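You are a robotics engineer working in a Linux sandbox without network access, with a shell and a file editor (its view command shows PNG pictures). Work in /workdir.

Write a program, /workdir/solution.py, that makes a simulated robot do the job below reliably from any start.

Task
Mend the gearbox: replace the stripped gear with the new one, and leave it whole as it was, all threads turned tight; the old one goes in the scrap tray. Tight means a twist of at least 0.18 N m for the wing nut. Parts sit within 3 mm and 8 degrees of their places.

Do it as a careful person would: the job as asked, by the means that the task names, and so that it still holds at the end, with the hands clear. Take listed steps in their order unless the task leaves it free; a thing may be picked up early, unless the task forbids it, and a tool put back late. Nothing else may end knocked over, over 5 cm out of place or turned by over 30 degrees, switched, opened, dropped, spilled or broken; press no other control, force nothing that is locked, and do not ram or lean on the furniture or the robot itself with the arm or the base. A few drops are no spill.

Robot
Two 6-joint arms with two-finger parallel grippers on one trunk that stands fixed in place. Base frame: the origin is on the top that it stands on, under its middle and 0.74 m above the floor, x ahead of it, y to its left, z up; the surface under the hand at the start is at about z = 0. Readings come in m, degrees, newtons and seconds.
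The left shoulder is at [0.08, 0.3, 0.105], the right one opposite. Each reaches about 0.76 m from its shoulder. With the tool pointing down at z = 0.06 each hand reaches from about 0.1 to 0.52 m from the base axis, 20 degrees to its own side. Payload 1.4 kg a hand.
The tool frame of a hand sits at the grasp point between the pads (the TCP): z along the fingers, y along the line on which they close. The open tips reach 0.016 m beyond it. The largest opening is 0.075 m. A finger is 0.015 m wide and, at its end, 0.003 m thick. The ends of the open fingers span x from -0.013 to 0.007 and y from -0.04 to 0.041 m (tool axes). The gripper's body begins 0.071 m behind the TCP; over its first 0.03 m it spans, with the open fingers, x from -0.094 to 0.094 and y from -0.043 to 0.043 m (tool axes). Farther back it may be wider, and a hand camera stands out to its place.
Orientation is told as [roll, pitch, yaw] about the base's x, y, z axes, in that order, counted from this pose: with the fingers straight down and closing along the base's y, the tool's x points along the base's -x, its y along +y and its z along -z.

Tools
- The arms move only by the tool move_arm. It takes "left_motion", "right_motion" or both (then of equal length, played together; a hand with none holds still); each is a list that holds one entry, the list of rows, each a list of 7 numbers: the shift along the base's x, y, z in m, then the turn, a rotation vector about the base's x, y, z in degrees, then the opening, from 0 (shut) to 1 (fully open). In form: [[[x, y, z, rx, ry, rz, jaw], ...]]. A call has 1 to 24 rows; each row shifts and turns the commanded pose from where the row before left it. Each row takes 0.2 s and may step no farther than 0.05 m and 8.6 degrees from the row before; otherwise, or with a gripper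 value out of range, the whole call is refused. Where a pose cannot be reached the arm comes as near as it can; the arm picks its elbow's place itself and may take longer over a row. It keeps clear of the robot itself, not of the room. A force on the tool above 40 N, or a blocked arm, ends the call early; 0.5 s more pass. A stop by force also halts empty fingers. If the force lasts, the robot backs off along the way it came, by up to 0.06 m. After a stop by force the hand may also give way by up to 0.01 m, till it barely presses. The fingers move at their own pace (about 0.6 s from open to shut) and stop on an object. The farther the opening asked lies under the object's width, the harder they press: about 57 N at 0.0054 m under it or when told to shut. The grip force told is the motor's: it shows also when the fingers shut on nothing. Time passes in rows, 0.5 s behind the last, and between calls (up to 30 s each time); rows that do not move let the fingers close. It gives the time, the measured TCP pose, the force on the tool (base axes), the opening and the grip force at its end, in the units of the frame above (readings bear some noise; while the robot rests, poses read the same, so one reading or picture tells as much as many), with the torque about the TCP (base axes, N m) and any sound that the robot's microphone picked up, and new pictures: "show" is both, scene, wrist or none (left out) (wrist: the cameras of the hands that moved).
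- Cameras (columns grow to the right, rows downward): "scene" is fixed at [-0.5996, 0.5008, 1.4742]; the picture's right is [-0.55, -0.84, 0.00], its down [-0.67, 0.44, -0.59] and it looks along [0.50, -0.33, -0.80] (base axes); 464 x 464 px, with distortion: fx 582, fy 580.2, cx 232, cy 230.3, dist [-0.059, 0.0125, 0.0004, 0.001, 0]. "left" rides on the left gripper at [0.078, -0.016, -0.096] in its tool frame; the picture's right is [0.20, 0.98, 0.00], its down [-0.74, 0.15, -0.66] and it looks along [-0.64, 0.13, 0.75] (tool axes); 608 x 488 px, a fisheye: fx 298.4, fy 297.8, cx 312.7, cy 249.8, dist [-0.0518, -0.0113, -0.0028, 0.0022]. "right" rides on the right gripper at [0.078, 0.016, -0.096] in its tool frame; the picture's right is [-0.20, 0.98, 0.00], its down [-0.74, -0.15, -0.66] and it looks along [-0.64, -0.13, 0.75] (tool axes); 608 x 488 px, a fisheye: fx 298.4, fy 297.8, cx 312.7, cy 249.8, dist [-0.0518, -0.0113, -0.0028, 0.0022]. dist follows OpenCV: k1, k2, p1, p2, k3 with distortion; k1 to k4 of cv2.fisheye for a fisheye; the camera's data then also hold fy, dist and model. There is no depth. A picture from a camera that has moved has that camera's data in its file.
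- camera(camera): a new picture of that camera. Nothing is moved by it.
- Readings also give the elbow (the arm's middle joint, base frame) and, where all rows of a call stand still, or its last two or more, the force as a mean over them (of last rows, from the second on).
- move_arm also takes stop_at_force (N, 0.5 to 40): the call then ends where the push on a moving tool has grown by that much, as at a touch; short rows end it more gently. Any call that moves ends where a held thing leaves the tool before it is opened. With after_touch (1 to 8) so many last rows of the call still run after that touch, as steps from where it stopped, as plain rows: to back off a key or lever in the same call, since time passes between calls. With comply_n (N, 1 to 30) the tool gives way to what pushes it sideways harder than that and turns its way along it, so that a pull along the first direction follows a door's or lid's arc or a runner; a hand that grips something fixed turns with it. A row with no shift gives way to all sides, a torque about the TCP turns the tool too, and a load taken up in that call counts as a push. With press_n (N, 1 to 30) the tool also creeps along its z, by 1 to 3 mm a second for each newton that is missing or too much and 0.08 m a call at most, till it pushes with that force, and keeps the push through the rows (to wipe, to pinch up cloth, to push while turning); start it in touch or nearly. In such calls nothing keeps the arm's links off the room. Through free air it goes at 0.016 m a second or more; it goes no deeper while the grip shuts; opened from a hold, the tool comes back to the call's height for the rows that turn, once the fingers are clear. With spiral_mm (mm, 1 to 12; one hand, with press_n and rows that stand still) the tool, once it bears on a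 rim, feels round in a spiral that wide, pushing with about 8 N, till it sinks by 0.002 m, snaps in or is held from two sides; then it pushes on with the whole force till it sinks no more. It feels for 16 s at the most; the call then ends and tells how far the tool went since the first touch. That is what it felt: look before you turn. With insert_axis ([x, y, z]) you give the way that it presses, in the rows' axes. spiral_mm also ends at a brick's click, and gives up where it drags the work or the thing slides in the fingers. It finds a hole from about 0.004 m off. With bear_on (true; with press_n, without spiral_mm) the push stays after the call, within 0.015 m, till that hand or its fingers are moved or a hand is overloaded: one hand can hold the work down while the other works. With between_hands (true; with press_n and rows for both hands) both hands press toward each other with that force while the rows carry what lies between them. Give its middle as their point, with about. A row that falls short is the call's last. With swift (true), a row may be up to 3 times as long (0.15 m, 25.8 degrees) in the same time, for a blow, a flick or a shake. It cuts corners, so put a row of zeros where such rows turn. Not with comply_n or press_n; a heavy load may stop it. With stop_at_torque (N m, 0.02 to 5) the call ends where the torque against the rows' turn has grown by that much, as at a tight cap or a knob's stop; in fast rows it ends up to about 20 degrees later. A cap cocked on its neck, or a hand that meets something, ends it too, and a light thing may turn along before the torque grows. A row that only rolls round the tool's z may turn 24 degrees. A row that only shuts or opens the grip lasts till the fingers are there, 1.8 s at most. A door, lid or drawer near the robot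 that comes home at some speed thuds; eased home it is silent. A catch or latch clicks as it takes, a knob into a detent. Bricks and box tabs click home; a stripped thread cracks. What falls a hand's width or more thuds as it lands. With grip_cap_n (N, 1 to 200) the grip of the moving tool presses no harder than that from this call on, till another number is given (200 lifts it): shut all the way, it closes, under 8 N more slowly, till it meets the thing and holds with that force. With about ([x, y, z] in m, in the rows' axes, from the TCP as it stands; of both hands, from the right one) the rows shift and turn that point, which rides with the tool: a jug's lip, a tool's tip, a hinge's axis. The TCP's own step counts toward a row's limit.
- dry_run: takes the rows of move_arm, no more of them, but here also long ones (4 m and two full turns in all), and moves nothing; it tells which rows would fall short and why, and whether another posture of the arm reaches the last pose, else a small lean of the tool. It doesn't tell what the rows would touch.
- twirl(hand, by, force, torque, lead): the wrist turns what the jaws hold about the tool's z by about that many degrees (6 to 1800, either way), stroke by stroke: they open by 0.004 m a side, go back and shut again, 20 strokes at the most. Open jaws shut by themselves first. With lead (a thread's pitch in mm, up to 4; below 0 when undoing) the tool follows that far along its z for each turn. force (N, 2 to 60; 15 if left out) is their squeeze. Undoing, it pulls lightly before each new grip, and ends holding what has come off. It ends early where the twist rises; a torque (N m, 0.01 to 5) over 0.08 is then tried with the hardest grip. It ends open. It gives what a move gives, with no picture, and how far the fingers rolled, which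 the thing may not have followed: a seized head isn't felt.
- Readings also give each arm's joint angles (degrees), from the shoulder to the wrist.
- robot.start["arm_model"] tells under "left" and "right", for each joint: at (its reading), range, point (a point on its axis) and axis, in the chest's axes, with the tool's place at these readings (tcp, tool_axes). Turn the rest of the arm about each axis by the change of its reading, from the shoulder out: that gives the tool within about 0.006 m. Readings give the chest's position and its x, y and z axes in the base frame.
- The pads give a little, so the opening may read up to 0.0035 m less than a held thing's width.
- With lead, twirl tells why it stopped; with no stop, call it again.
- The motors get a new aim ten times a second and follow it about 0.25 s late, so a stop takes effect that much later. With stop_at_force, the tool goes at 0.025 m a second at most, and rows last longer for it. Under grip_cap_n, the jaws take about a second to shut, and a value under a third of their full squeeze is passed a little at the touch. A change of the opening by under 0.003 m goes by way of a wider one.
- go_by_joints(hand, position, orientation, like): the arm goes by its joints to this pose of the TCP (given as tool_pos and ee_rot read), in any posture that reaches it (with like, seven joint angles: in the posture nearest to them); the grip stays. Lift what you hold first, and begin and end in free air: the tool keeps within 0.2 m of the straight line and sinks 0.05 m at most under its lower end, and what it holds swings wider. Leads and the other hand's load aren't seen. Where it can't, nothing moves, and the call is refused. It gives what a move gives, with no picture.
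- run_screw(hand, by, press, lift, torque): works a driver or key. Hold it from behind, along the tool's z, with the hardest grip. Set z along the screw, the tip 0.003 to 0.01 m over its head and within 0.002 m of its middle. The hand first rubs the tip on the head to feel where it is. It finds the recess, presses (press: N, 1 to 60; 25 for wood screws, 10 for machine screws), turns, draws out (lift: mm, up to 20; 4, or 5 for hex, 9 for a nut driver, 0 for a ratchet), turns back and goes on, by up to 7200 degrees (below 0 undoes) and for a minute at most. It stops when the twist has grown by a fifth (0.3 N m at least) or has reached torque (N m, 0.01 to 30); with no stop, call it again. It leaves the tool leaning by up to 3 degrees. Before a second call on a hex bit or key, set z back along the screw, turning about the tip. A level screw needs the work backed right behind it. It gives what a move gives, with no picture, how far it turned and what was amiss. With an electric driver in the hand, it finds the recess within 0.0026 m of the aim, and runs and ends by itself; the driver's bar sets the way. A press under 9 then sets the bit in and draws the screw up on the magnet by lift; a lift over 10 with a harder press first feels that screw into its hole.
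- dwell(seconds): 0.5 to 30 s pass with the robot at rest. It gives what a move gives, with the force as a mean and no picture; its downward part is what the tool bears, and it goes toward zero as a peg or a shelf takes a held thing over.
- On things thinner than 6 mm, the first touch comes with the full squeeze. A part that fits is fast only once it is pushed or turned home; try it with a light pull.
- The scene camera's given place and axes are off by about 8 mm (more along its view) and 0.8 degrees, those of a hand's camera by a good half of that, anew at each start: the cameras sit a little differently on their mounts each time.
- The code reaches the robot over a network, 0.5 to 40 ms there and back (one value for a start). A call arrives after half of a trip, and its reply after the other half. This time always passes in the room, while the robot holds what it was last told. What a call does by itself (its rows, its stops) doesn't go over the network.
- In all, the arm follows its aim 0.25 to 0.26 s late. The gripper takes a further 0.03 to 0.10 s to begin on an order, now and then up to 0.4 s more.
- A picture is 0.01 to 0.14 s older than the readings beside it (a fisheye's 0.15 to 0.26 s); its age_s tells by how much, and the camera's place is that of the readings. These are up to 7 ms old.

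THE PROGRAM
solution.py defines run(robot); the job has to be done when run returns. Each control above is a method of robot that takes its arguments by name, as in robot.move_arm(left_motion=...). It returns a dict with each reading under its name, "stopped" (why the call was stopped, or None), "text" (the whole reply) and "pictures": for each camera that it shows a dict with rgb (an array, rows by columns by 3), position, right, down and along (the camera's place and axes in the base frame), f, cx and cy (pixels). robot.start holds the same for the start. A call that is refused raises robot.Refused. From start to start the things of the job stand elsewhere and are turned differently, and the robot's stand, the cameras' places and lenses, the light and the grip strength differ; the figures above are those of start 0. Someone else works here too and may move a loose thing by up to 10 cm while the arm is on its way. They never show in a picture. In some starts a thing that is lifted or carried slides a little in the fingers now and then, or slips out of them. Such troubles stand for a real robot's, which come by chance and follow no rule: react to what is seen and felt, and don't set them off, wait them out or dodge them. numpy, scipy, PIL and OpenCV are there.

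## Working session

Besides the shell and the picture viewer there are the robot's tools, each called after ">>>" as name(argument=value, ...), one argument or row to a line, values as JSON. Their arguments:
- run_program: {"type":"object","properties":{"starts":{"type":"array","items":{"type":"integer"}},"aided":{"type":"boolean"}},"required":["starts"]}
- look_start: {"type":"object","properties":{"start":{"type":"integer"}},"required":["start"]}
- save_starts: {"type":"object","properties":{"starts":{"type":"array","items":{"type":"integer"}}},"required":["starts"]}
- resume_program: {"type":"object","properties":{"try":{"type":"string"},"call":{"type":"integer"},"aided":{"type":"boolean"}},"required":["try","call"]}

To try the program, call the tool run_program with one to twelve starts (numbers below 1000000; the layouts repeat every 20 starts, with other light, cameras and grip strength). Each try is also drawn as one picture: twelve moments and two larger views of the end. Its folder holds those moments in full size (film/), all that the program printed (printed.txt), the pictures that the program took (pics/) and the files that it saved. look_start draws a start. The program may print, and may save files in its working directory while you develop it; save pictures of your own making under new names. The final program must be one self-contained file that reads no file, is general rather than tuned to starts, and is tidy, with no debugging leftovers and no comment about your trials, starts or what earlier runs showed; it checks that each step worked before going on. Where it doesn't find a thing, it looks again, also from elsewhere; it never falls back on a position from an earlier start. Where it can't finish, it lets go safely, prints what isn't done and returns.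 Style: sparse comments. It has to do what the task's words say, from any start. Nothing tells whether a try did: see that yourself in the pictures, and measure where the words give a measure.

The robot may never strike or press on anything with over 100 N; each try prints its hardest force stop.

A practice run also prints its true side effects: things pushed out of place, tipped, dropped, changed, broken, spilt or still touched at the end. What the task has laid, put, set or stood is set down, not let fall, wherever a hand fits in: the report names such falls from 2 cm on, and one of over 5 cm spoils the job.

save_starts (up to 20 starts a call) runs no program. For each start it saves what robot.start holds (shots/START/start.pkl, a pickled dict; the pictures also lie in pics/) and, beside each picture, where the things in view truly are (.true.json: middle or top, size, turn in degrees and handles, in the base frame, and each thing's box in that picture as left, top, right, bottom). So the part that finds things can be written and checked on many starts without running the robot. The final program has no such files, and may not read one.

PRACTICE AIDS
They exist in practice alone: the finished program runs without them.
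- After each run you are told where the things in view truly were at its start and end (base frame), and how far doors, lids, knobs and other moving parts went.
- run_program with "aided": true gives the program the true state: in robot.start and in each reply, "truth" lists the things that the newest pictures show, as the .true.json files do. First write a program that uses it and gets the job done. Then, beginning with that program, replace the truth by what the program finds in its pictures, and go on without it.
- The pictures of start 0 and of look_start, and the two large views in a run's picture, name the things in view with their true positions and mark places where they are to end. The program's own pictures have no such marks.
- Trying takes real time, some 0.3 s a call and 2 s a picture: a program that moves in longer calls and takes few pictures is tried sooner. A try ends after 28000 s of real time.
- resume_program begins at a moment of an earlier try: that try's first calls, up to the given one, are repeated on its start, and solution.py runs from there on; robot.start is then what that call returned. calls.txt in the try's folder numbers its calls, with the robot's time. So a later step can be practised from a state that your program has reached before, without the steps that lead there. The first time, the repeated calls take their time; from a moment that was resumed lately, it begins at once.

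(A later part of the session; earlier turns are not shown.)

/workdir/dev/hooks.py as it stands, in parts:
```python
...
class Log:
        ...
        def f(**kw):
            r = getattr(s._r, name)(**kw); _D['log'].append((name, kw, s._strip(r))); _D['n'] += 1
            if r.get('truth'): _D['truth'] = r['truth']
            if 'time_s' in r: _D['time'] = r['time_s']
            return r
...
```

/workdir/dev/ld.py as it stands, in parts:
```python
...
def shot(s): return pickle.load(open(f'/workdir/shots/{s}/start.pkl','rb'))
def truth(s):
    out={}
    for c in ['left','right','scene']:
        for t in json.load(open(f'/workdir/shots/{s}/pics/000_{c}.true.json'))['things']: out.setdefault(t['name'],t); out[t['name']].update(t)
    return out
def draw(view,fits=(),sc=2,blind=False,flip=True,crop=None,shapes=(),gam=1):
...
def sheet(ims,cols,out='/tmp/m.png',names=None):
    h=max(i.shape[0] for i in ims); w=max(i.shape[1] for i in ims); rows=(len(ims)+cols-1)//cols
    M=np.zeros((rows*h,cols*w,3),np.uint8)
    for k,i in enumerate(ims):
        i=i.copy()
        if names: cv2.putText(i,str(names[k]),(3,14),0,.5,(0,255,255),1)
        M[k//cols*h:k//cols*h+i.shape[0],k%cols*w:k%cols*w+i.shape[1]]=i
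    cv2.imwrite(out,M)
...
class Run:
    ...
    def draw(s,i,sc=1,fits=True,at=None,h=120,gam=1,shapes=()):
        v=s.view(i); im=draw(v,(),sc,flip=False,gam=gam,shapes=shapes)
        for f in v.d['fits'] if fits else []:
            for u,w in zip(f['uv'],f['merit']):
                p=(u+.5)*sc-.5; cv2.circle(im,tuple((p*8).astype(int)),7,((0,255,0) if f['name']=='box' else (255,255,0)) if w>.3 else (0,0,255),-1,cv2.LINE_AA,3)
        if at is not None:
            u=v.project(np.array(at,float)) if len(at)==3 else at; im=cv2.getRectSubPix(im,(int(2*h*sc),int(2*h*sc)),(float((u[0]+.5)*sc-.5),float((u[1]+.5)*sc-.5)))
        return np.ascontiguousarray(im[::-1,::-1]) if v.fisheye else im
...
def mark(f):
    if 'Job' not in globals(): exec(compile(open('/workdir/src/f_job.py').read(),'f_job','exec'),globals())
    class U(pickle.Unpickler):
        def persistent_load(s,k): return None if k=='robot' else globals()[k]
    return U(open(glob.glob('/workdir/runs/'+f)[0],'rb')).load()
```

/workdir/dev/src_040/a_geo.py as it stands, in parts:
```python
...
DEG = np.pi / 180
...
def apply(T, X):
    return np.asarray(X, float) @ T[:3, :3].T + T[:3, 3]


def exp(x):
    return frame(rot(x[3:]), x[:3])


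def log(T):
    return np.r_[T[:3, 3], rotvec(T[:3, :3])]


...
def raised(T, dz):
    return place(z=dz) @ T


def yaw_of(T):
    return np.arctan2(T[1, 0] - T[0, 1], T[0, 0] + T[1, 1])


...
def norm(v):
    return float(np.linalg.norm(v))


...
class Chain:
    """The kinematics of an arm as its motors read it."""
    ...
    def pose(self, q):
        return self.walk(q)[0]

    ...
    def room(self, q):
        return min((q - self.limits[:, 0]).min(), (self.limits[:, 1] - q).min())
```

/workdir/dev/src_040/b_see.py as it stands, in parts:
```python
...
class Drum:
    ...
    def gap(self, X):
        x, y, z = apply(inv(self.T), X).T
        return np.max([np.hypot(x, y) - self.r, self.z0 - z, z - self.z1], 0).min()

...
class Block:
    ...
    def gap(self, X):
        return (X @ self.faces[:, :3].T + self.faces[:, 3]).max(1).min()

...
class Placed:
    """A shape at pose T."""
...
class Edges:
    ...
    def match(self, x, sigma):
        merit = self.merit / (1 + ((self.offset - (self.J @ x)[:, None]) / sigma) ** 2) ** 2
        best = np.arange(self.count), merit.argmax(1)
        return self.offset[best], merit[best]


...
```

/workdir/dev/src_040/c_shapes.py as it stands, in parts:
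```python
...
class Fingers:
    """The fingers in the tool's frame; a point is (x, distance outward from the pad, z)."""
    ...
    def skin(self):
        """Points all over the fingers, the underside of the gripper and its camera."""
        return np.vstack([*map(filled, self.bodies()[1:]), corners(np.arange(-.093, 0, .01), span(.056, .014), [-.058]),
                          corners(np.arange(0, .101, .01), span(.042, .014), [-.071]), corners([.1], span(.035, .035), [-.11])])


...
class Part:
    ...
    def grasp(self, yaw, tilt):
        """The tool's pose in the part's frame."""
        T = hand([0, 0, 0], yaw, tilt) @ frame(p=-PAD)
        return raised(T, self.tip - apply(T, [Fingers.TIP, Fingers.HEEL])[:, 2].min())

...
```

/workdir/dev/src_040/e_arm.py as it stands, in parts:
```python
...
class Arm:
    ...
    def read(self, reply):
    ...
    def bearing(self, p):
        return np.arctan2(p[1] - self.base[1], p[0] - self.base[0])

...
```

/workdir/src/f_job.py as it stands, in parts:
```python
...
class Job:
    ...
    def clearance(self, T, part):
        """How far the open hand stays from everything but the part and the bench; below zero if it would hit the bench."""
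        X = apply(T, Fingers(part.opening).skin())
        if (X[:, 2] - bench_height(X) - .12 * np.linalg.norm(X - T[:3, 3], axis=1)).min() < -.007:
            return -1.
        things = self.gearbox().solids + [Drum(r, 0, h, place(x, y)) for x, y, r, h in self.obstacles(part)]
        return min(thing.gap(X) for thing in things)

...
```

View /workdir/runs/041_start177/film.png

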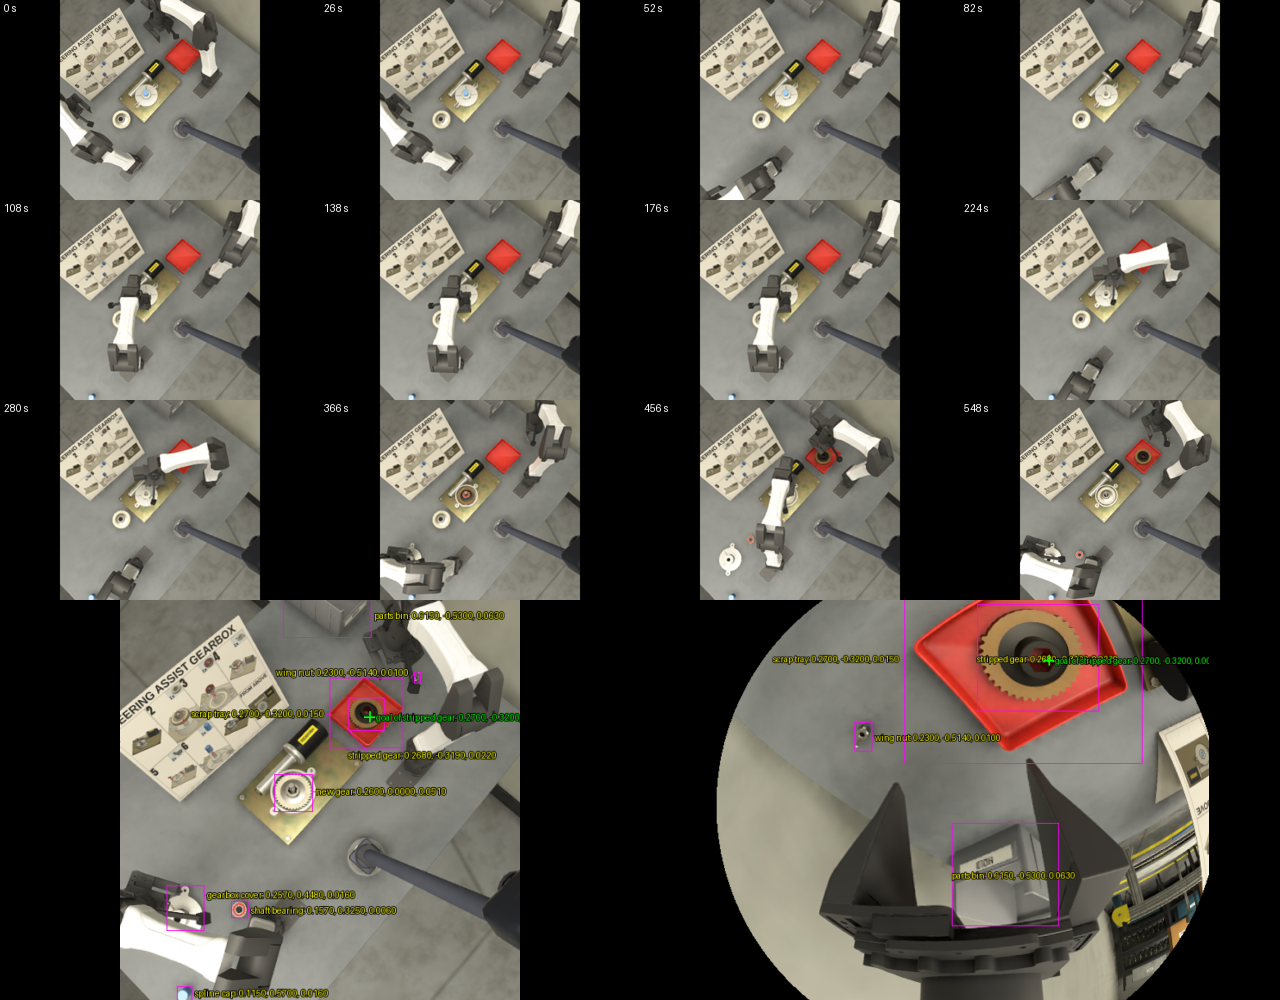

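```bash
cd /workdir && python - <<'E'
import pickle
L=pickle.load(open('runs/041_start177/log.pkl','rb'))['log']
for i in list(range(295,330)):
    n,kw,r=L[i]
    print(i,n,len(list(kw.values())[0][0]) if n=='dry_run' else '', r['text'][:420].replace('\n',' | '))
E
```

```text
295 dry_run 9 left hand would fall short: row 6, 7, 8, 9 (row 6: the arm would meet the robot's body; short by 0.015 m and 9.0 degrees; no clear posture reaches the last pose from here; it does with the tool turned by [4.0, 14.0, 2.0] degrees about the base axes)
296 dry_run 9 left hand would fall short: row 6, 7, 8, 9 (row 6: the arm would meet the robot's body; short by 0.017 m and 11.0 degrees; no clear posture reaches the last pose from here; it does with the tool turned by [-15.0, 26.0, 2.0] degrees about the base axes)
297 dry_run 9 left hand would fall short: row 6, 7, 8, 9 (row 6: the arm would meet the robot's body; short by 0.012 m and 7.0 degrees; no clear posture reaches the last pose from here; it does with the tool turned by [-7.0, 12.0, 5.0] degrees about the base axes)
298 dry_run 9 left hand would fall short: row 6, 7, 8, 9 (row 6: the arm would meet the robot's body; short by 0.015 m and 9.0 degrees; no clear posture reaches the last pose from here; it does with the tool turned by [4.0, 14.0, 2.0] degrees about the base axes)
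299 dry_run 10 left hand would fall short: row 7, 8, 9, 10 (row 7: the arm would meet the robot's body; short by 0.014 m and 12.0 degrees; no clear posture reaches the last pose from here; it does with the tool turned by [-21.0, 21.0, -6.0] degrees about the base axes)
300 dry_run 10 left hand would fall short: row 7, 8, 9, 10 (row 7: the arm would meet the robot's body; short by 0.016 m and 15.0 degrees; no clear posture reaches the last pose from here; it does with the tool turned by [-21.0, 21.0, -3.0] degrees about the base axes)
301 dry_run 9 left hand would fall short: row 6, 7, 8, 9 (row 6: the arm would meet the robot's body; short by 0.018 m and 11.0 degrees; no clear posture reaches the last pose from here; it does with the tool turned by [-15.0, 26.0, 2.0] degrees about the base axes)
302 dry_run 10 left hand would fall short: row 7, 8, 9, 10 (row 7: the arm would meet the robot's body; short by 0.013 m and 12.0 degrees; no clear posture reaches the last pose from here; it does with the tool turned by [-21.0, 21.0, -6.0] degrees about the base axes)
303 dry_run 9 left hand would fall short: row 6, 7, 8, 9 (row 6: the arm would meet the robot's body; short by 0.009 m and 6.0 degrees; no clear posture reaches the last pose from here; it does with the tool turned by [-7.0, 12.0, 7.0] degrees about the base axes)
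304 dry_run 9 left hand would fall short: row 6, 7, 8, 9 (row 6: the arm would meet the robot's body; short by 0.012 m and 7.0 degrees; no clear posture reaches the last pose from here; it does with the tool turned by [-7.0, 12.0, 5.0] degrees about the base axes)
305 dry_run 9 left hand would fall short: row 6, 7, 8, 9 (row 6: the arm would meet the robot's body; short by 0.016 m and 9.0 degrees; no clear posture reaches the last pose from here; it does with the tool turned by [-15.0, 25.0, 6.0] degrees about the base axes)
306 dry_run 10 left hand would fall short: row 7, 8, 9, 10 (row 7: the arm would meet the robot's body; short by 0.017 m and 15.0 degrees; no clear posture reaches the last pose from here; it does with the tool turned by [-21.0, 21.0, -3.0] degrees about the base axes)
307 dry_run 9 left hand would fall short: row 6, 7, 8, 9 (row 6: the arm would meet the robot's body; short by 0.018 m and 11.0 degrees; no clear posture reaches the last pose from here; it does with the tool turned by [-15.0, 26.0, 2.0] degrees about the base axes)
308 dry_run 10 left hand would fall short: row 7, 8, 9, 10 (row 7: the arm would meet the robot's body; short by 0.014 m and 12.0 degrees; no clear posture reaches the last pose from here; it does with the tool turned by [-21.0, 21.0, -6.0] degrees about the base axes)
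309 dry_run 9 left hand would fall short: row 6, 7, 8, 9 (row 6: the arm would meet the robot's body; short by 0.009 m and 6.0 degrees; no clear posture reaches the last pose from here; it does with the tool turned by [-7.0, 12.0, 7.0] degrees about the base axes)
310 dry_run 9 left hand would fall short: row 6, 7, 8, 9 (row 6: the arm would meet the robot's body; short by 0.013 m and 7.0 degrees; no clear posture reaches the last pose from here; it does with the tool turned by [-7.0, 12.0, 5.0] degrees about the base axes)
311 dry_run 10 left hand would fall short: row 7, 8, 9, 10 (row 7: the arm would meet the robot's body; short by 0.016 m and 15.0 degrees; no clear posture reaches the last pose from here; it does with the tool turned by [-21.0, 21.0, -3.0] degrees about the base axes)
312 dry_run 10 left hand would fall short: row 7, 8, 9, 10 (row 7: the arm would meet the robot's body; short by 0.018 m and 14.0 degrees; no clear posture reaches the last pose from here; it does with the tool turned by [8.0, 12.0, 5.0] degrees about the base axes)
313 dry_run 10 left hand would fall short: row 6, 7, 8, 9, 10 (row 6: the arm would meet the robot's body; short by 0.004 m and 2.0 degrees; no clear posture reaches the last pose from here; it does with the tool turned by [-8.0, 27.0, 10.0] degrees about the base axes)
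314 dry_run 9 left hand would fall short: row 6, 7, 8, 9 (row 6: the arm would meet the robot's body; short by 0.006 m and 4.0 degrees; no clear posture reaches the last pose from here; it does with the tool turned by [-6.0, 11.0, 8.0] degrees about the base axes)
315 dry_run 9 left hand would fall short: row 6, 7, 8, 9 (row 6: the arm would meet the robot's body; short by 0.009 m and 6.0 degrees; no clear posture reaches the last pose from here; it does with the tool turned by [-7.0, 12.0, 7.0] degrees about the base axes)
316 dry_run 10 left hand would fall short: row 7, 8, 9, 10 (row 7: the arm would meet the robot's body; short by 0.016 m and 13.0 degrees; no clear posture reaches the last pose from here; it does with the tool turned by [-3.0, 12.0, 8.0] degrees about the base axes)
317 dry_run 10 left hand would fall short: row 7, 8, 9, 10 (row 7: the arm would meet the robot's body; short by 0.018 m and 14.0 degrees; no clear posture reaches the last pose from here; it does with the tool turned by [8.0, 12.0, 5.0] degrees about the base axes)
318 dry_run 8 left hand would fall short: row 7, 8 (row 7: the arm would meet the robot's body; short by 0.007 m and 0.0 degrees; no clear posture reaches the last pose from here; it does with the tool turned by [-12.0, 3.0, 8.0] degrees about the base axes)
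319 dry_run 10 left hand would fall short: row 7, 8, 9, 10 (row 7: the arm would meet the robot's body; short by 0.02 m and 14.0 degrees; no clear posture reaches the last pose from here; it does with the tool turned by [-8.0, 27.0, 10.0] degrees about the base axes)
320 dry_run 8 left hand would fall short: row 7, 8 (row 7: the arm would meet the robot's body; short by 0.024 m and 0.0 degrees; no clear posture reaches the last pose from here; it does with the tool turned by [-11.0, 6.0, 8.0] degrees about the base axes)
321 dry_run 9 left hand would fall short: row 6, 7, 8, 9 (row 6: the arm would meet the robot's body; short by 0.006 m and 4.0 degrees; no clear posture reaches the last pose from here; it does with the tool turned by [-6.0, 11.0, 8.0] degrees about the base axes)
322 dry_run 10 left hand would fall short: row 7, 8, 9, 10 (row 7: the arm would meet the robot's body; short by 0.016 m and 13.0 degrees; no clear posture reaches the last pose from here; it does with the tool turned by [-3.0, 12.0, 8.0] degrees about the base axes)
323 dry_run 10 left hand would fall short: row 7, 8, 9, 10 (row 7: the arm would meet the robot's body; short by 0.011 m and 9.0 degrees; no clear posture reaches the last pose from here; it does with the tool turned by [-21.0, 20.0, -8.0] degrees about the base axes)
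324 dry_run 8 left hand would fall short: row 7, 8 (row 7: the arm would meet the robot's body; short by 0.027 m and 0.0 degrees; no clear posture reaches the last pose from here; it does with the tool turned by [-9.0, 9.0, 8.0] degrees about the base axes)
325 dry_run 10 left hand would fall short: row 7, 8, 9, 10 (row 7: the arm would meet the robot's body; short by 0.019 m and 14.0 degrees; no clear posture reaches the last pose from here; it does with the tool turned by [8.0, 12.0, 5.0] degrees about the base axes)
326 dry_run 8 left hand would fall short: row 7, 8 (row 7: the arm would meet the robot's body; short by 0.005 m and 0.0 degrees; no clear posture reaches the last pose from here; it does with the tool turned by [-12.0, 3.0, 8.0] degrees about the base axes)
327 dry_run 10 left hand would fall short: row 7, 8, 9, 10 (row 7: the arm would meet the robot's body; short by 0.021 m and 14.0 degrees; no clear posture reaches the last pose from here; it does with the tool turned by [-8.0, 27.0, 10.0] degrees about the base axes)
328 dry_run 8 left hand would fall short: row 7, 8 (row 7: the arm would meet the robot's body; short by 0.022 m and 0.0 degrees; no clear posture reaches the last pose from here; it does with the tool turned by [-11.0, 6.0, 8.0] degrees about the base axes)
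329 dry_run 8 left hand would fall short: row 7, 8 (row 7: the arm would meet the robot's body; short by 0.026 m and 0.0 degrees; no clear posture reaches the last pose from here; it does with the tool turned by [-9.0, 9.0, 8.0] degrees about the base axes)
```

```bash
cd /workdir && cat src/a_geo.py; cat dev/ld.py; sed -n 1,50p src/c_shapes.py
```

```text
"""Mend the gearbox: strip it, scrap the old gear, fit the new one and build it up again.

World frame: origin on the table under the gearbox shaft, z up, the wing nuts along y, the motor toward -y.
Poses are 4x4 matrices; lengths are in metres and angles in radians unless a name says otherwise.
"""
from contextlib import suppress

import cv2
import numpy as np
from scipy.ndimage import gaussian_filter1d, uniform_filter1d
from scipy.spatial import ConvexHull
from scipy.spatial.transform import Rotation

DEG = np.pi / 180
UP = np.array([0., 0., 1.])
DOWN = np.diag([-1., 1., -1.])


# ---------------------------------------------------------------- geometry

def rot(v):
    return cv2.Rodrigues(np.asarray(v, float))[0]


def rotvec(R):
    return Rotation.from_matrix(R).as_rotvec()


def frame(R=None, p=None):
    T = np.eye(4)
    if R is not None:
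        T[:3, :3] = R
    if p is not None:
        T[:3, 3] = p
    return T


def place(x=0., y=0., z=0., yaw=0.):
    return frame(rot([0, 0, yaw]), [x, y, z])


def hand(p, yaw, tilt=0.):
    """A tool's pose with the fingers tilted from straight down toward yaw."""
    return frame(rot([0, 0, yaw]) @ rot([0, -tilt, 0]) @ DOWN, p)


def inv(T):
    return frame(T[:3, :3].T, -T[:3, :3].T @ T[:3, 3])


def apply(T, X):
    return np.asarray(X, float) @ T[:3, :3].T + T[:3, 3]


def exp(x):
    return frame(rot(x[3:]), x[:3])


def log(T):
    return np.r_[T[:3, 3], rotvec(T[:3, :3])]


def blend(A, B, t):
    R = rot(t * rotvec(B[:3, :3] @ A[:3, :3].T)) @ A[:3, :3]
    return frame(R, A[:3, 3] + t * (B[:3, 3] - A[:3, 3]))


def raised(T, dz):
    return place(z=dz) @ T


def yaw_of(T):
    return np.arctan2(T[1, 0] - T[0, 1], T[0, 0] + T[1, 1])


def heading(tool):
    return yaw_of(tool @ frame(DOWN))


def lean_of(T):
    return np.arccos(np.clip(T[2, 2], -1, 1))


def slant(tool):
    return np.pi - lean_of(tool)


def wrap(a, period=2 * np.pi):
    return (a + period / 2) % period - period / 2


def norm(v):
    return float(np.linalg.norm(v))


def skew(v):
    return np.array([[0, -v[2], v[1]], [v[2], 0, -v[0]], [-v[1], v[0], 0]])


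def adjoint(T):
    """Maps a small motion given in frame T to the frame that T is given in."""
    R = T[:3, :3]
    return np.block([[R, skew(T[:3, 3]) @ R], [np.zeros((3, 3)), R]])


def spread(shift, turn_deg):
    """Covariance of a pose."""
    return np.diag(np.r_[np.ones(3) * shift, np.ones(3) * turn_deg * DEG] ** 2)


def grid(*axes):
    return np.stack(np.meshgrid(*axes, indexing='ij'), -1).reshape(-1, len(axes))


def span(half, step):
    return np.arange(-round(half / step), round(half / step) + 1) * step


class Chain:
    """The kinematics of an arm as its motors read it."""
    JOINTS = [0, 1, 3, 4, 5, 6]

    def __init__(self, start, side):
        m = start['arm_model'][side]
        chest = np.array(start['chest position'])
        self.q0 = np.radians(m['at'])[self.JOINTS]
        self.limits = np.radians(m['range'])[self.JOINTS]
        self.points = np.array(m['point'])[self.JOINTS] + chest
        self.axes = np.array(m['axis'])[self.JOINTS]
        self.axes /= np.linalg.norm(self.axes, axis=1)[:, None]
        self.tool = frame(Rotation.from_matrix(np.transpose(m['tool_axes'])).as_matrix(), m['tcp'] + chest)

    def walk(self, q):
        R, t, axes, points = np.eye(3), np.zeros(3), [], []
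        for axis, point, turn in zip(self.axes, self.points, q - self.q0):
            axes.append(R @ axis)
            points.append(R @ point + t)
            R = rot(axes[-1] * turn) @ R
            t = points[-1] - R @ point
        T = frame(R, t) @ self.tool
        return T, np.vstack([np.cross(axes, T[:3, 3] - points).T, np.transpose(axes)])

    def pose(self, q):
        return self.walk(q)[0]

    def solve(self, T, q):
        for _ in range(25):
            S, J = self.walk(q)
            e = np.r_[T[:3, 3] - S[:3, 3], cv2.Rodrigues(T[:3, :3] @ S[:3, :3].T)[0].ravel()]
            if np.abs(e).max() < 2e-5:
                return q
            d = np.linalg.solve(J.T @ J + 1e-6 * np.eye(6), J.T @ e)
            q = q + d * min(1, .4 / np.abs(d).max())
        return None

    def room(self, q):
        return min((q - self.limits[:, 0]).min(), (self.limits[:, 1] - q).min())


import sys,json,glob,pickle,os,time
for _f in sorted(glob.glob('/workdir/src/[a-e]_*.py')): exec(compile(open(_f).read(),_f,'exec'))
np.set_printoptions(precision=4,suppress=True,linewidth=200)
def loadpic(f):
    d=json.load(open(f[:-4]+'.json')); d['rgb']=cv2.imread(f)[:,:,::-1].copy(); return d
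def shot(s): return pickle.load(open(f'/workdir/shots/{s}/start.pkl','rb'))
def truth(s):
    out={}
    for c in ['left','right','scene']:
        for t in json.load(open(f'/workdir/shots/{s}/pics/000_{c}.true.json'))['things']: out.setdefault(t['name'],t); out[t['name']].update(t)
    return out
def draw(view,fits=(),sc=2,blind=False,flip=True,crop=None,shapes=(),gam=1):
    rgb=view.rgb if gam==1 else (255*(view.rgb/255.)**gam).astype(np.uint8)
    im=cv2.resize(rgb[:,:,::-1],None,fx=sc,fy=sc,interpolation=cv2.INTER_CUBIC)
    if blind:
        c,_=cv2.findContours(cv2.resize(view.blind,None,fx=sc,fy=sc,interpolation=cv2.INTER_NEAREST),cv2.RETR_LIST,cv2.CHAIN_APPROX_NONE); cv2.drawContours(im,c,-1,(255,255,0),1)
    for F in fits:
        if F is None or not F.count or not F.edges.count: continue
        e=F.edges
        for u,w in zip(view.pixels(apply(F.C,e.X)),F.merit):
            p=(u+.5)*sc-.5; cv2.circle(im,tuple((p*8).astype(int)),8,(0,255,0) if w>.3 else (0,0,255),-1,cv2.LINE_AA,3)
    for X in shapes:
        for u in view.project(X):
            p=(u+.5)*sc-.5; cv2.circle(im,tuple((p*8).astype(int)),6,(255,0,255),-1,cv2.LINE_AA,3)
    if crop is not None:
        (u,v),h=crop; im=cv2.getRectSubPix(im,(int(2*h*sc),int(2*h*sc)),(float((u+.5)*sc-.5),float((v+.5)*sc-.5)))
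    return np.ascontiguousarray(im[::-1,::-1]) if flip and view.fisheye else im
def sheet(ims,cols,out='/tmp/m.png',names=None):
    h=max(i.shape[0] for i in ims); w=max(i.shape[1] for i in ims); rows=(len(ims)+cols-1)//cols
    M=np.zeros((rows*h,cols*w,3),np.uint8)
    for k,i in enumerate(ims):
        i=i.copy()
        if names: cv2.putText(i,str(names[k]),(3,14),0,.5,(0,255,255),1)
        M[k//cols*h:k//cols*h+i.shape[0],k%cols*w:k%cols*w+i.shape[1]]=i
    cv2.imwrite(out,M)
def dev_note(*a): pass
def dev_view(*a): pass
def dev_fit(*a): pass
def lastrun(k=-1): return sorted(glob.glob('/workdir/runs/*'),key=os.path.getmtime)[k]
class Run:
    def __init__(s,run):
        s.dir=run if run.startswith('/') else '/workdir/runs/'+run.replace('runs/',''); d=pickle.load(open(s.dir+'/log.pkl','rb')); s.log=d['log']; s.views=d['views']
        fs={c:sorted(glob.glob(f'{s.dir}/pics/*_{c}.png'),key=lambda f:int(os.path.basename(f).split('_')[0])) for c in ['left','right','scene']}
        for c in fs:
            vs=[v for v in s.views if v['side']==c]
            for v,f in zip(vs[::-1],fs[c][::-1]): v['file']=f
    def view(s,i):
        d=s.views[i]; v=View(loadpic(d['file'])); v.T=d['T']; v.d=d
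        if d['side']!='scene':
            for b in Fingers(d['width']).bodies(): v.block(apply(inv(d['mount']),b))
        return v
    def draw(s,i,sc=1,fits=True,at=None,h=120,gam=1,shapes=()):
        v=s.view(i); im=draw(v,(),sc,flip=False,gam=gam,shapes=shapes)
        for f in v.d['fits'] if fits else []:
            for u,w in zip(f['uv'],f['merit']):
                p=(u+.5)*sc-.5; cv2.circle(im,tuple((p*8).astype(int)),7,((0,255,0) if f['name']=='box' else (255,255,0)) if w>.3 else (0,0,255),-1,cv2.LINE_AA,3)
        if at is not None:
            u=v.project(np.array(at,float)) if len(at)==3 else at; im=cv2.getRectSubPix(im,(int(2*h*sc),int(2*h*sc)),(float((u[0]+.5)*sc-.5),float((u[1]+.5)*sc-.5)))
        return np.ascontiguousarray(im[::-1,::-1]) if v.fisheye else im
    def show(s,ids=None,cols=3,**kw):
        ids=range(len(s.views)) if ids is None else ids; sheet([s.draw(i,**kw) for i in ids],cols,names=[f"{i} n{s.views[i]['n']} "+' '.join(f"{f['name']} {f['score']:.2f}" for f in s.views[i]['fits']) for i in ids])
def mark(f):
    if 'Job' not in globals(): exec(compile(open('/workdir/src/f_job.py').read(),'f_job','exec'),globals())
    class U(pickle.Unpickler):
        def persistent_load(s,k): return None if k=='robot' else globals()[k]
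    return U(open(glob.glob('/workdir/runs/'+f)[0],'rb')).load()
# ---------------------------------------------------------------- shapes

class Fingers:
    """The fingers in the tool's frame; a point is (x, distance outward from the pad, z)."""
    TIP, HEEL = (.0068, .0002, .016), (-.0061, -.0003, .0145)
    FRONT = [(.0068, .0028, .016), (.007, .0076, -.0115), (.007, .0208, -.0431)]
    ROOT = (-.0527, .0024, -.0378)
    solids = []

    def __init__(self, width):
        self.width = width

    def points(self, side, *points):
        return np.array([[x, side * (self.width / 2 + t), z] for x, t, z in points])

    def curves(self, eye):
        out = []
        for s in (1, -1):
            line = [self.TIP, *self.FRONT]
            if s * eye[1] < self.width / 2 - .004:
                line = [self.ROOT, self.HEEL, *line]
            P = self.points(s, *line)
            out += [segment(*(a, b)[::s], .001, (1, 0, 0)) for a, b in zip(P, P[1:])]
        return out

    def bodies(self):
        out = [corners((-.075, -.004), (-.056, .056), (-.1, -.06))]
        for s in (1, -1):
            tip, kink, knuckle = self.FRONT
            waist = [kink, (.007, 0, -.0115), (-.029, 0, -.0115), (-.029, .005, -.0115)]
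            out.append(self.points(s, self.TIP, self.HEEL, tip, *waist))
            out.append(self.points(s, *waist, knuckle, self.ROOT, (.007, .004, -.043), (-.053, .02, -.04),
                                   (.005, .027, -.055), (-.015, .003, -.07), (-.015, .022, -.065)))
        return out

    def skin(self):
        """Points all over the fingers, the underside of the gripper and its camera."""
        return np.vstack([*map(filled, self.bodies()[1:]), corners(np.arange(-.093, 0, .01), span(.056, .014), [-.058]),
                          corners(np.arange(0, .101, .01), span(.042, .014), [-.071]), corners([.1], span(.035, .035), [-.11])])


def mount(side):
    s, z = (1, -.0953) if side == 'left' else (-1, -.0962)
    axes = [[.2034 * s, .9791, -.0006 * s], [-.739, .1533 * s, -.656], [-.6425, .1335 * s, .7546]]
    return frame(Rotation.from_matrix(np.transpose(axes)).as_matrix(), [.0783, -.0164 * s, z])


PAD = np.array([-.001, 0, .009])
LYING = np.array([[0, 1, 0], [0, 0, 1], [1, 0, 0.]])
PLATE = (-.0848, .1147), (-.2, .1152)
```

```bash
cd /workdir && cat > /tmp/t.py <<'E'
exec(open('dev/ld.py').read())
J=mark('041_start177/mark_fail_423.pkl')
A=J.arms['left']; P=J.bearing
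print(A.base, P.pose[:3,3], norm(P.pose[:2,3]-A.base[:2]), A.x[:6], np.degrees(A.chain.limits))
b=A.bearing(P.pose[:3,3])
for p in J.loose: print(p.name,p.pose[:3,3], norm(p.pose[:2,3]-A.base[:2]))
for spin in (-90,-60,-30,0,30,60,90):
    print(spin, end=': ')
    for tilt in (7.5,0,-7.5,-15,-22.5,-30,-37.5,-45):
        T=P.pose@P.grasp(b+spin*DEG-yaw_of(P.pose),tilt*DEG)
        print(f'{tilt}:{A.room(raised(T,.005))/DEG:.0f}/{J.clearance(T,P)*1e3:.0f}/{Placed(P,P.pose).gap(apply(T,Fingers(P.opening).skin()))*1e3:.0f}',end='  ')
    print()
E
python /tmp/t.py
```

```text
[-0.2139  0.3003  0.    ] [-0.1044  0.3261  0.0004] 0.11247736261459318 [ 0.0233  0.0001 -0.      0.0045 -0.0097 -0.0081] [[-148.  173.]
 [ -88.  118.]
 [   2.  175.]
 [ -88.   88.]
 [   2.  178.]
 [-118.  118.]]
cap [-0.1406  0.5717  0.0058] 0.28113800572066133
first wing nut [-0.264   0.5841 -0.0021] 0.28815365036824964
second wing nut [-0.0289 -0.5158 -0.0011] 0.8367822887957344
cover [-0.0007  0.4494  0.0032] 0.26010233587751513
bearing [-0.1044  0.3261  0.0004] 0.11247736261459318
stripped gear [ 0.0085 -0.3209  0.0035] 0.6598534918630892
-90: 7.5:18/-3/10  0:18/-4/10  -7.5:18/-4/10  -15:19/-3/10  -22.5:21/-1/10  -30:22/2/10  -37.5:24/-1000/10  -45:24/-1000/10  
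-60: 7.5:19/-4/10  0:20/-4/10  -7.5:22/-4/10  -15:24/-5/10  -22.5:25/-5/10  -30:24/-4/10  -37.5:22/-1000/10  -45:20/-1000/10  
-30: 7.5:19/-45/10  0:22/-45/10  -7.5:25/-44/10  -15:26/-35/10  -22.5:24/-22/10  -30:22/-8/10  -37.5:19/-1000/10  -45:17/-1000/10  
0: 7.5:19/-58/10  0:22/-49/10  -7.5:26/-37/10  -15:26/-24/10  -22.5:24/-10/10  -30:21/-13/10  -37.5:18/-1000/10  -45:15/-1000/10  
30: 7.5:19/-45/10  0:22/-45/10  -7.5:25/-44/10  -15:26/-35/10  -22.5:24/-22/10  -30:22/-13/10  -37.5:19/-1000/10  -45:16/-1000/10  
60: 7.5:19/-4/10  0:21/-4/10  -7.5:23/-4/10  -15:25/-5/10  -22.5:25/-5/10  -30:23/-13/10  -37.5:21/-1000/10  -45:19/-1000/10  
90: 7.5:19/-3/10  0:19/-4/10  -7.5:19/-4/10  -15:20/-3/10  -22.5:22/-1/10  -30:24/-10/10  -37.5:24/-1000/10  -45:23/-1000/10  
```

```bash
cd /workdir && cat > /tmp/t2.py <<'E'
import glob,re,numpy as np
# moves of loose things by the other person, and park radii
for d in sorted(glob.glob('runs/0*')):
    try: L=open(d+'/dev.txt').read().splitlines()
    except: continue
    if int(d[5:8]) not in (23,24,25,26,27,28,29,30,31,32,33,38,39,41): continue
    last={}
    for l in L:
        m=re.match(r'(\d+) fit (cap|cover|bearing|new gear|first wing nut|second wing nut) ([\d.]+) \d+ \[(.*)\]',l)
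        if m and float(m[3])>.45:
            p=np.array(m[4].split(),float)[:2]
            if m[2] in last and np.linalg.norm(p-last[m[2]])>15: print(d,m[1],m[2],last[m[2]].round(),p.round(),(p-last[m[2]]).round(),round(np.linalg.norm(p-last[m[2]])))
            last[m[2]]=p
        if ' HELD ' in l or 'LOST' in l: 
            pass
E
python /tmp/t2.py
```

```text
runs/024_start84 269 new gear [-145.  274.] [-20. 329.] [125.  56.] 137
runs/024_start88 542 cap [-159.  -48.] [-198.  -89.] [-39. -41.] 57
runs/024_start99 355 second wing nut [-123. -106.] [-169. -159.] [-46. -53.] 70
runs/026_start0 67 cap [ 74. 141.] [-10. 161.] [-84.  20.] 86
runs/026_start1 66 cap [-158.  -28.] [-129.   -2.] [29. 26.] 39
runs/027_start100 247 new gear [-40. 272.] [ 54. 239.] [ 94. -33.] 100
runs/027_start104 285 new gear [-143.  274.] [-11. 332.] [132.  57.] 144
runs/027_start104 483 first wing nut [-17. 191.] [-43. 243.] [-26.  52.] 58
runs/027_start105 237 bearing [ 97. 279.] [-119.  542.] [-216.  263.] 340
runs/027_start106 272 new gear [  8. 269.] [-52. 328.] [-60.  60.] 85
runs/027_start108 534 cap [-25. 178.] [-72. 196.] [-47.  18.] 51
runs/027_start109 479 first wing nut [-104.  177.] [ -7. 269.] [98. 92.] 134
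runs/027_start111 331 cover [-144. -519.] [-236. -518.] [-91.   1.] 91
runs/028_start112 314 cover [-77. 404.] [-172.  382.] [-95. -22.] 97
runs/028_start114 311 cover [-23. 422.] [ 37. 440.] [60. 17.] 62
runs/028_start115 297 bearing [-294.  463.] [-225.  468.] [70.  5.] 70
runs/030_start0 269 new gear [-39. 274.] [-11.   7.] [  28. -267.] 268
runs/030_start0 275 new gear [-15.  14.] [ 21. 155.] [ 37. 140.] 145
runs/030_start0 340 bearing [-215.  524.] [114. 157.] [ 329. -367.] 493
runs/030_start4 268 new gear [-142.  271.] [ 45. 148.] [ 187. -123.] 224
runs/030_start6 273 bearing [ 67. 104.] [-178.  586.] [-245.  482.] 541
runs/030_start6 381 new gear [  7. 280.] [ 32. 323.] [25. 44.] 50
runs/030_start6 434 bearing [-179.  587.] [63. 95.] [ 242. -493.] 549
runs/030_start6 449 bearing [62. 95.] [39. 76.] [-24. -19.] 30
runs/032_start0 284 new gear [-39. 273.] [-178.  614.] [-138.  342.] 369
runs/032_start1 281 new gear [ 57. 235.] [ 77. 280.] [20. 44.] 49
runs/032_start13 284 new gear [ 54. 244.] [-191.  569.] [-245.  325.] 407
runs/032_start13 325 bearing [-91. 152.] [-61. 202.] [30. 50.] 58
runs/032_start13 356 bearing [-62. 203.] [ 73. 336.] [135. 133.] 190
runs/032_start14 325 new gear [ 11. 236.] [-277.  559.] [-289.  322.] 433
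runs/032_start16 329 bearing [-32. 265.] [-13. 243.] [ 19. -22.] 29
runs/032_start4 269 new gear [-143.  272.] [ 20. 179.] [163. -94.] 188
runs/032_start4 307 bearing [ -53. -489.] [ -73. -544.] [-20. -56.] 59
runs/032_start6 250 bearing [ 89. 294.] [-179.  585.] [-268.  291.] 395
runs/033_start124 278 new gear [-142.  270.] [-15. 337.] [127.  67.] 144
runs/033_start128 286 bearing [-128. -119.] [-169. -199.] [-41. -79.] 89
runs/033_start129 357 second wing nut [-135.   51.] [-196.   38.] [-62. -13.] 63
runs/033_start131 250 new gear [  4. 297.] [-52. 335.] [-55.  38.] 67
runs/033_start134 137 first wing nut [-87. 439.] [-311.  456.] [-224.   17.] 225
runs/033_start134 412 second wing nut [-124.   53.] [-27. 158.] [ 97. 104.] 142
runs/038_start150 256 new gear [-50. 232.] [ -1. 179.] [ 49. -52.] 72
runs/038_start152 276 bearing [-35. 264.] [-95. 306.] [-60.  42.] 74
runs/038_start153 246 new gear [ 55. 241.] [104. 270.] [49. 29.] 57
runs/038_start155 262 new gear [-72. 219.] [ 12. 208.] [ 85. -11.] 85
runs/038_start158 331 cover [-32. 448.] [  0. 413.] [ 32. -35.] 47
runs/039_start160 288 bearing [-244.  531.] [-316.  477.] [-72. -54.] 90
runs/039_start161 337 second wing nut [-39. 240.] [-126.  259.] [-86.  19.] 88
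runs/039_start161 358 second wing nut [-124.  259.] [-23. 247.] [101. -12.] 102
runs/039_start164 339 new gear [-145.  275.] [-16. 328.] [129.  52.] 139
runs/039_start167 320 bearing [-102.  168.] [ -5. 174.] [97.  5.] 97
runs/039_start169 515 cap [ -8. 208.] [ -3. 264.] [ 5. 56.] 56
runs/041_start172 535 cap [-128.  -17.] [-120.   66.] [ 7. 83.] 83
runs/041_start177 294 bearing [-13. 301.] [-104.  328.] [-91.  27.] 95
runs/041_start180 340 cover [-72. 464.] [ -3. 393.] [ 69. -71.] 99
```

```bash
cd /workdir && cat > /tmp/t3.py <<'E'
exec(open('dev/ld.py').read())
for d in sorted(glob.glob('runs/03[89]_*')+glob.glob('runs/041_*')):
    s=int(d.split('start')[1]); f=glob.glob(d+'/mark_s0_*')
    if not f: continue
    J=mark(f[0][5:]); g=np.array(truth(1000+s%20)['spline cap']['centre'][:2]) if 'spline cap' in truth(1000+s%20) else None
    f5=glob.glob(d+'/mark_s5_*'); J5=mark(f5[0][5:])
    out=[]
    for side,sg in (('left',1),('right',-1)):
        A=J.arms[side]; tb=np.array([.08,.3*sg])-g
        out+=[*(A.base[:2]-tb),*(apply(exp(A.x[:6]),A.base)[:2]-tb)]
    r={p.name[:5]:round(min(norm(p.pose[:2,3]-(np.array([.08,.3*sg])-g)) for sg in (1,-1))*1e3) for p in J5.loose}
    print(s,g,(np.array(out)*1e3).round().astype(int),r)
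E
python /tmp/t3.py
```

```text
148 [0.36 0.1 ] [-20  -7 -13   3 -12  -7 -25  -1] {'new g': 366, 'cap': 277, 'first': 243, 'secon': 211, 'cover': 261, 'beari': 290}
149 [0.36 0.1 ] [-26   4  -2   8 -33   4 -10  -1] {'new g': 221, 'cap': 274, 'first': 231, 'secon': 290, 'cover': 226, 'beari': 316}
150 [ 0.31 -0.05] [ -7   7 -15  -1  -6   7 -25  -6] {'new g': 217, 'cap': 223, 'first': 236, 'secon': 237, 'cover': 272, 'beari': 311}
151 [ 0.31 -0.05] [-17  36 -16   2 -19  36  -2  -1] {'new g': 239, 'cap': 264, 'first': 264, 'secon': 219, 'cover': 237, 'beari': 299}
152 [0.31 0.1 ] [-18   6 -26   1 -26   6 -15  -3] {'new g': 300, 'cap': 246, 'first': 224, 'secon': 290, 'cover': 293, 'beari': 205}
153 [0.31 0.  ] [ -5  18 -11  -1   1  18 -16   0] {'new g': 290, 'cap': 237, 'first': 270, 'secon': 253, 'cover': 267, 'beari': 264}
154 [0.26 0.1 ] [-37  -4 -15  -7 -35  -4  -9   3] {'new g': 196, 'cap': 281, 'first': 239, 'secon': 170, 'cover': 257, 'beari': 218}
155 [0.36 0.1 ] [-11 -18 -26  -1 -18 -18 -23   0] {'new g': 208, 'cap': 292, 'first': 226, 'secon': 286, 'cover': 258, 'beari': 243}
156 [0.31 0.05] [-23  -9 -36  -1 -18  -9 -18   0] {'new g': 291, 'cap': 255, 'first': 225, 'secon': 247, 'cover': 255, 'beari': 196}
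157 [0.26 0.  ] [-23  11  -5   0 -28  11 -21  -5] {'new g': 230, 'cap': 180, 'first': 297, 'secon': 276, 'cover': 272, 'beari': 300}
158 [0.26 0.1 ] [-26   2 -31   2 -31   2 -36  -1] {'new g': 158, 'cap': 283, 'first': 315, 'secon': 232, 'cover': 287, 'beari': 216}
159 [0.31 0.05] [-20  16 -22   2 -27  16 -20   0] {'new g': 183, 'cap': 238, 'first': 285, 'secon': 265, 'cover': 246, 'beari': 290}
160 [0.31 0.05] [-19  -1 -10   1 -22  -1 -10   1] {'new g': 191, 'cap': 254, 'first': 245, 'secon': 252, 'cover': 269, 'beari': 280}
161 [0.31 0.1 ] [-30   2 -29  -8 -28   2 -21  -4] {'new g': 291, 'cap': 246, 'first': 212, 'secon': 193, 'cover': 261, 'beari': 282}
162 [0.31 0.1 ] [-14 -18  -2   0 -11 -18 -22  -2] {'new g': 294, 'cap': 251, 'first': 269, 'secon': 192, 'cover': 258, 'beari': 267}
163 [0.36 0.1 ] [-13  11 -22   0 -11  11 -26  -1] {'new g': 142, 'cap': 265, 'first': 222, 'secon': 297, 'cover': 269, 'beari': 283}
164 [ 0.31 -0.05] [-23  20 -16   4 -25  20   0  -5] {'new g': 115, 'cap': 267, 'first': 273, 'secon': 203, 'cover': 257, 'beari': 226}
166 [0.26 0.  ] [-20   3 -18   3 -24   3  -6   1] {'new g': 186, 'cap': 222, 'first': 288, 'secon': 266, 'cover': 267, 'beari': 291}
167 [0.31 0.  ] [-11  11 -23   1 -15  11  -9  -4] {'new g': 244, 'cap': 225, 'first': 290, 'secon': 242, 'cover': 255, 'beari': 184}
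168 [0.36 0.1 ] [-16   9 -14   2 -24   9 -23   1] {'new g': 364, 'cap': 263, 'first': 264, 'secon': 225, 'cover': 275, 'beari': 246}
169 [0.36 0.1 ] [-29  -1  -4   7 -13  -1 -10   1] {'new g': 219, 'cap': 272, 'first': 214, 'secon': 287, 'cover': 230, 'beari': 279}
170 [ 0.31 -0.05] [-47  10 -22   6 -45  10 -25  -6] {'new g': 214, 'cap': 269, 'first': 255, 'secon': 203, 'cover': 257, 'beari': 222}
171 [ 0.31 -0.05] [-28  11 -19   6 -31  11  -2  -3] {'new g': 239, 'cap': 277, 'first': 255, 'secon': 216, 'cover': 262, 'beari': 217}
164 [ 0.31 -0.05] [-23  20 -17   3 -25  20   0  -5] {'new g': 115, 'cap': 268, 'first': 272, 'secon': 205, 'cover': 256, 'beari': 226}
165 [0.26 0.1 ] [-18  -1 -29  -2 -14  -1 -23  -2] {'new g': 168, 'cap': 279, 'first': 291, 'secon': 221, 'cover': 268, 'beari': 314}
172 [0.31 0.1 ] [-18  -9 -25   0 -12  -9 -15  -1] {'new g': 301, 'cap': 241, 'first': 201, 'secon': 199, 'cover': 262, 'beari': 273}
173 [0.31 0.  ] [ -7   2  -9  -4 -22   2 -14   0] {'new g': 290, 'cap': 254, 'first': 217, 'secon': 235, 'cover': 275, 'beari': 212}
174 [0.26 0.1 ] [-21 -12 -13  -8 -19 -12 -13   0] {'new g': 194, 'cap': 271, 'first': 242, 'secon': 213, 'cover': 278, 'beari': 306}
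175 [0.36 0.1 ] [-14   9 -25  -1 -20   9 -19   2] {'new g': 208, 'cap': 295, 'first': 278, 'secon': 288, 'cover': 205, 'beari': 215}
176 [0.31 0.05] [-22   2 -38   1 -23   2 -17  -1] {'new g': 291, 'cap': 247, 'first': 220, 'secon': 254, 'cover': 264, 'beari': 198}
177 [0.26 0.  ] [-34   0  -6   1 -35   0 -21  -5] {'new g': 230, 'cap': 275, 'first': 296, 'secon': 263, 'cover': 233, 'beari': 168}
178 [0.26 0.1 ] [-20 -11 -29   1 -16 -11 -38  -2] {'new g': 158, 'cap': 275, 'first': 221, 'secon': 211, 'cover': 279, 'beari': 288}
179 [0.31 0.05] [-13  -7 -23   1 -20  -7 -21  -2] {'new g': 183, 'cap': 242, 'first': 228, 'secon': 274, 'cover': 266, 'beari': 276}
180 [0.31 0.05] [-22  -3 -12   3 -18  -3  -9   3] {'new g': 192, 'cap': 252, 'first': 242, 'secon': 231, 'cover': 264, 'beari': 189}
181 [0.31 0.1 ] [-30  -1 -30  -7 -24  -1 -22  -4] {'new g': 292, 'cap': 247, 'first': 232, 'secon': 192, 'cover': 259, 'beari': 280}
```

```bash
cd /workdir && ls runs/041_start177/film; cat > /tmp/t4.py <<'E'
exec(open('dev/ld.py').read())
R=Run('041_start177')
ids=[i for i,v in enumerate(R.views) if v['n'] in (292,294,332,336)]
print(ids)
ims=[R.draw(i) for i in ids]
f=sorted(glob.glob(R.dir+'/film/*'))
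print(f)
sheet(ims,2)
E
python /tmp/t4.py
```

```text
00_0s.png
01_26s.png
02_52s.png
03_82s.png
04_108s.png
05_138s.png
06_176s.png
07_224s.png
08_280s.png
09_366s.png
10_456s.png
11_548s.png
[62, 63, 64, 65]
['/workdir/runs/041_start177/film/00_0s.png', '/workdir/runs/041_start177/film/01_26s.png', '/workdir/runs/041_start177/film/02_52s.png', '/workdir/runs/041_start177/film/03_82s.png', '/workdir/runs/041_start177/film/04_108s.png', '/workdir/runs/041_start177/film/05_138s.png', '/workdir/runs/041_start177/film/06_176s.png', '/workdir/runs/041_start177/film/07_224s.png', '/workdir/runs/041_start177/film/08_280s.png', '/workdir/runs/041_start177/film/09_366s.png', '/workdir/runs/041_start177/film/10_456s.png', '/workdir/runs/041_start177/film/11_548s.png']
```

View /tmp/m.png

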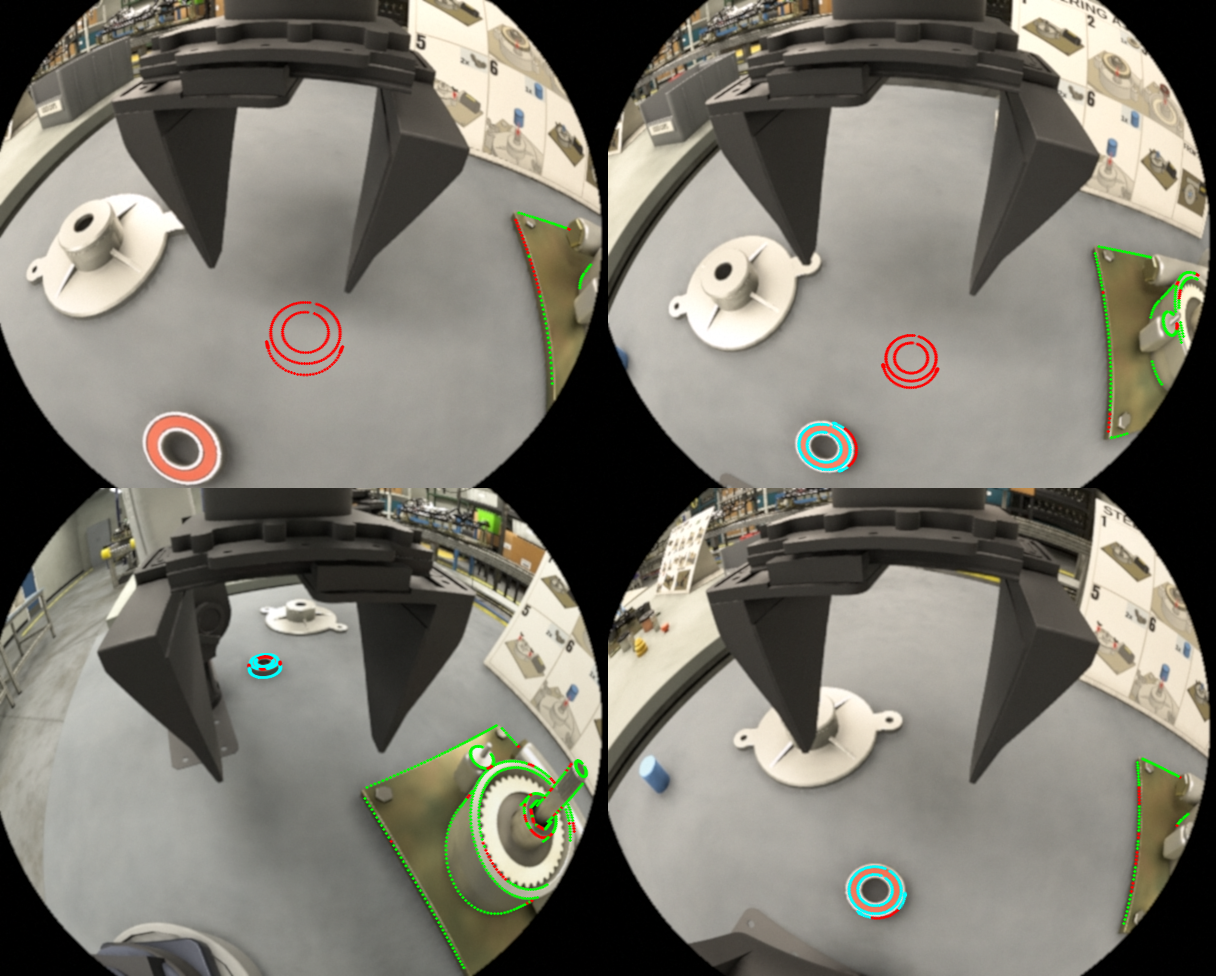

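```bash
cd /workdir && cat > /tmp/t5.py <<'E'
exec(open('dev/ld.py').read())
S=shot(1017); c=Chain(S,'left'); print(c.points,c.axes)
ims=[]
for k in ('00_0s','09_366s','10_456s','11_548s'):
    im=cv2.imread(f'runs/041_start177/film/{k}.png'); print(im.shape)
    ims.append(cv2.resize(im[280:464,40:260],None,fx=2.6,fy=2.6,interpolation=cv2.INTER_CUBIC))
sheet(ims,2,'/tmp/m2.png')
E
python /tmp/t5.py
```

```text
[[0.0599 0.2999 0.0642]
 [0.0799 0.2997 0.1051]
 [0.1909 0.2985 0.3447]
 [0.4427 0.2958 0.3595]
 [0.4821 0.2954 0.2854]
 [0.4425 0.2954 0.2502]] [[ 0.      0.     -1.    ]
 [ 0.0107  0.9999  0.    ]
 [ 0.0107  0.9999  0.    ]
 [ 0.0107  0.9999  0.    ]
 [ 0.9999 -0.0107 -0.0016]
 [ 0.0017  0.0112  0.9999]]
(400, 640, 3)
(400, 640, 3)
(400, 640, 3)
(400, 640, 3)
```

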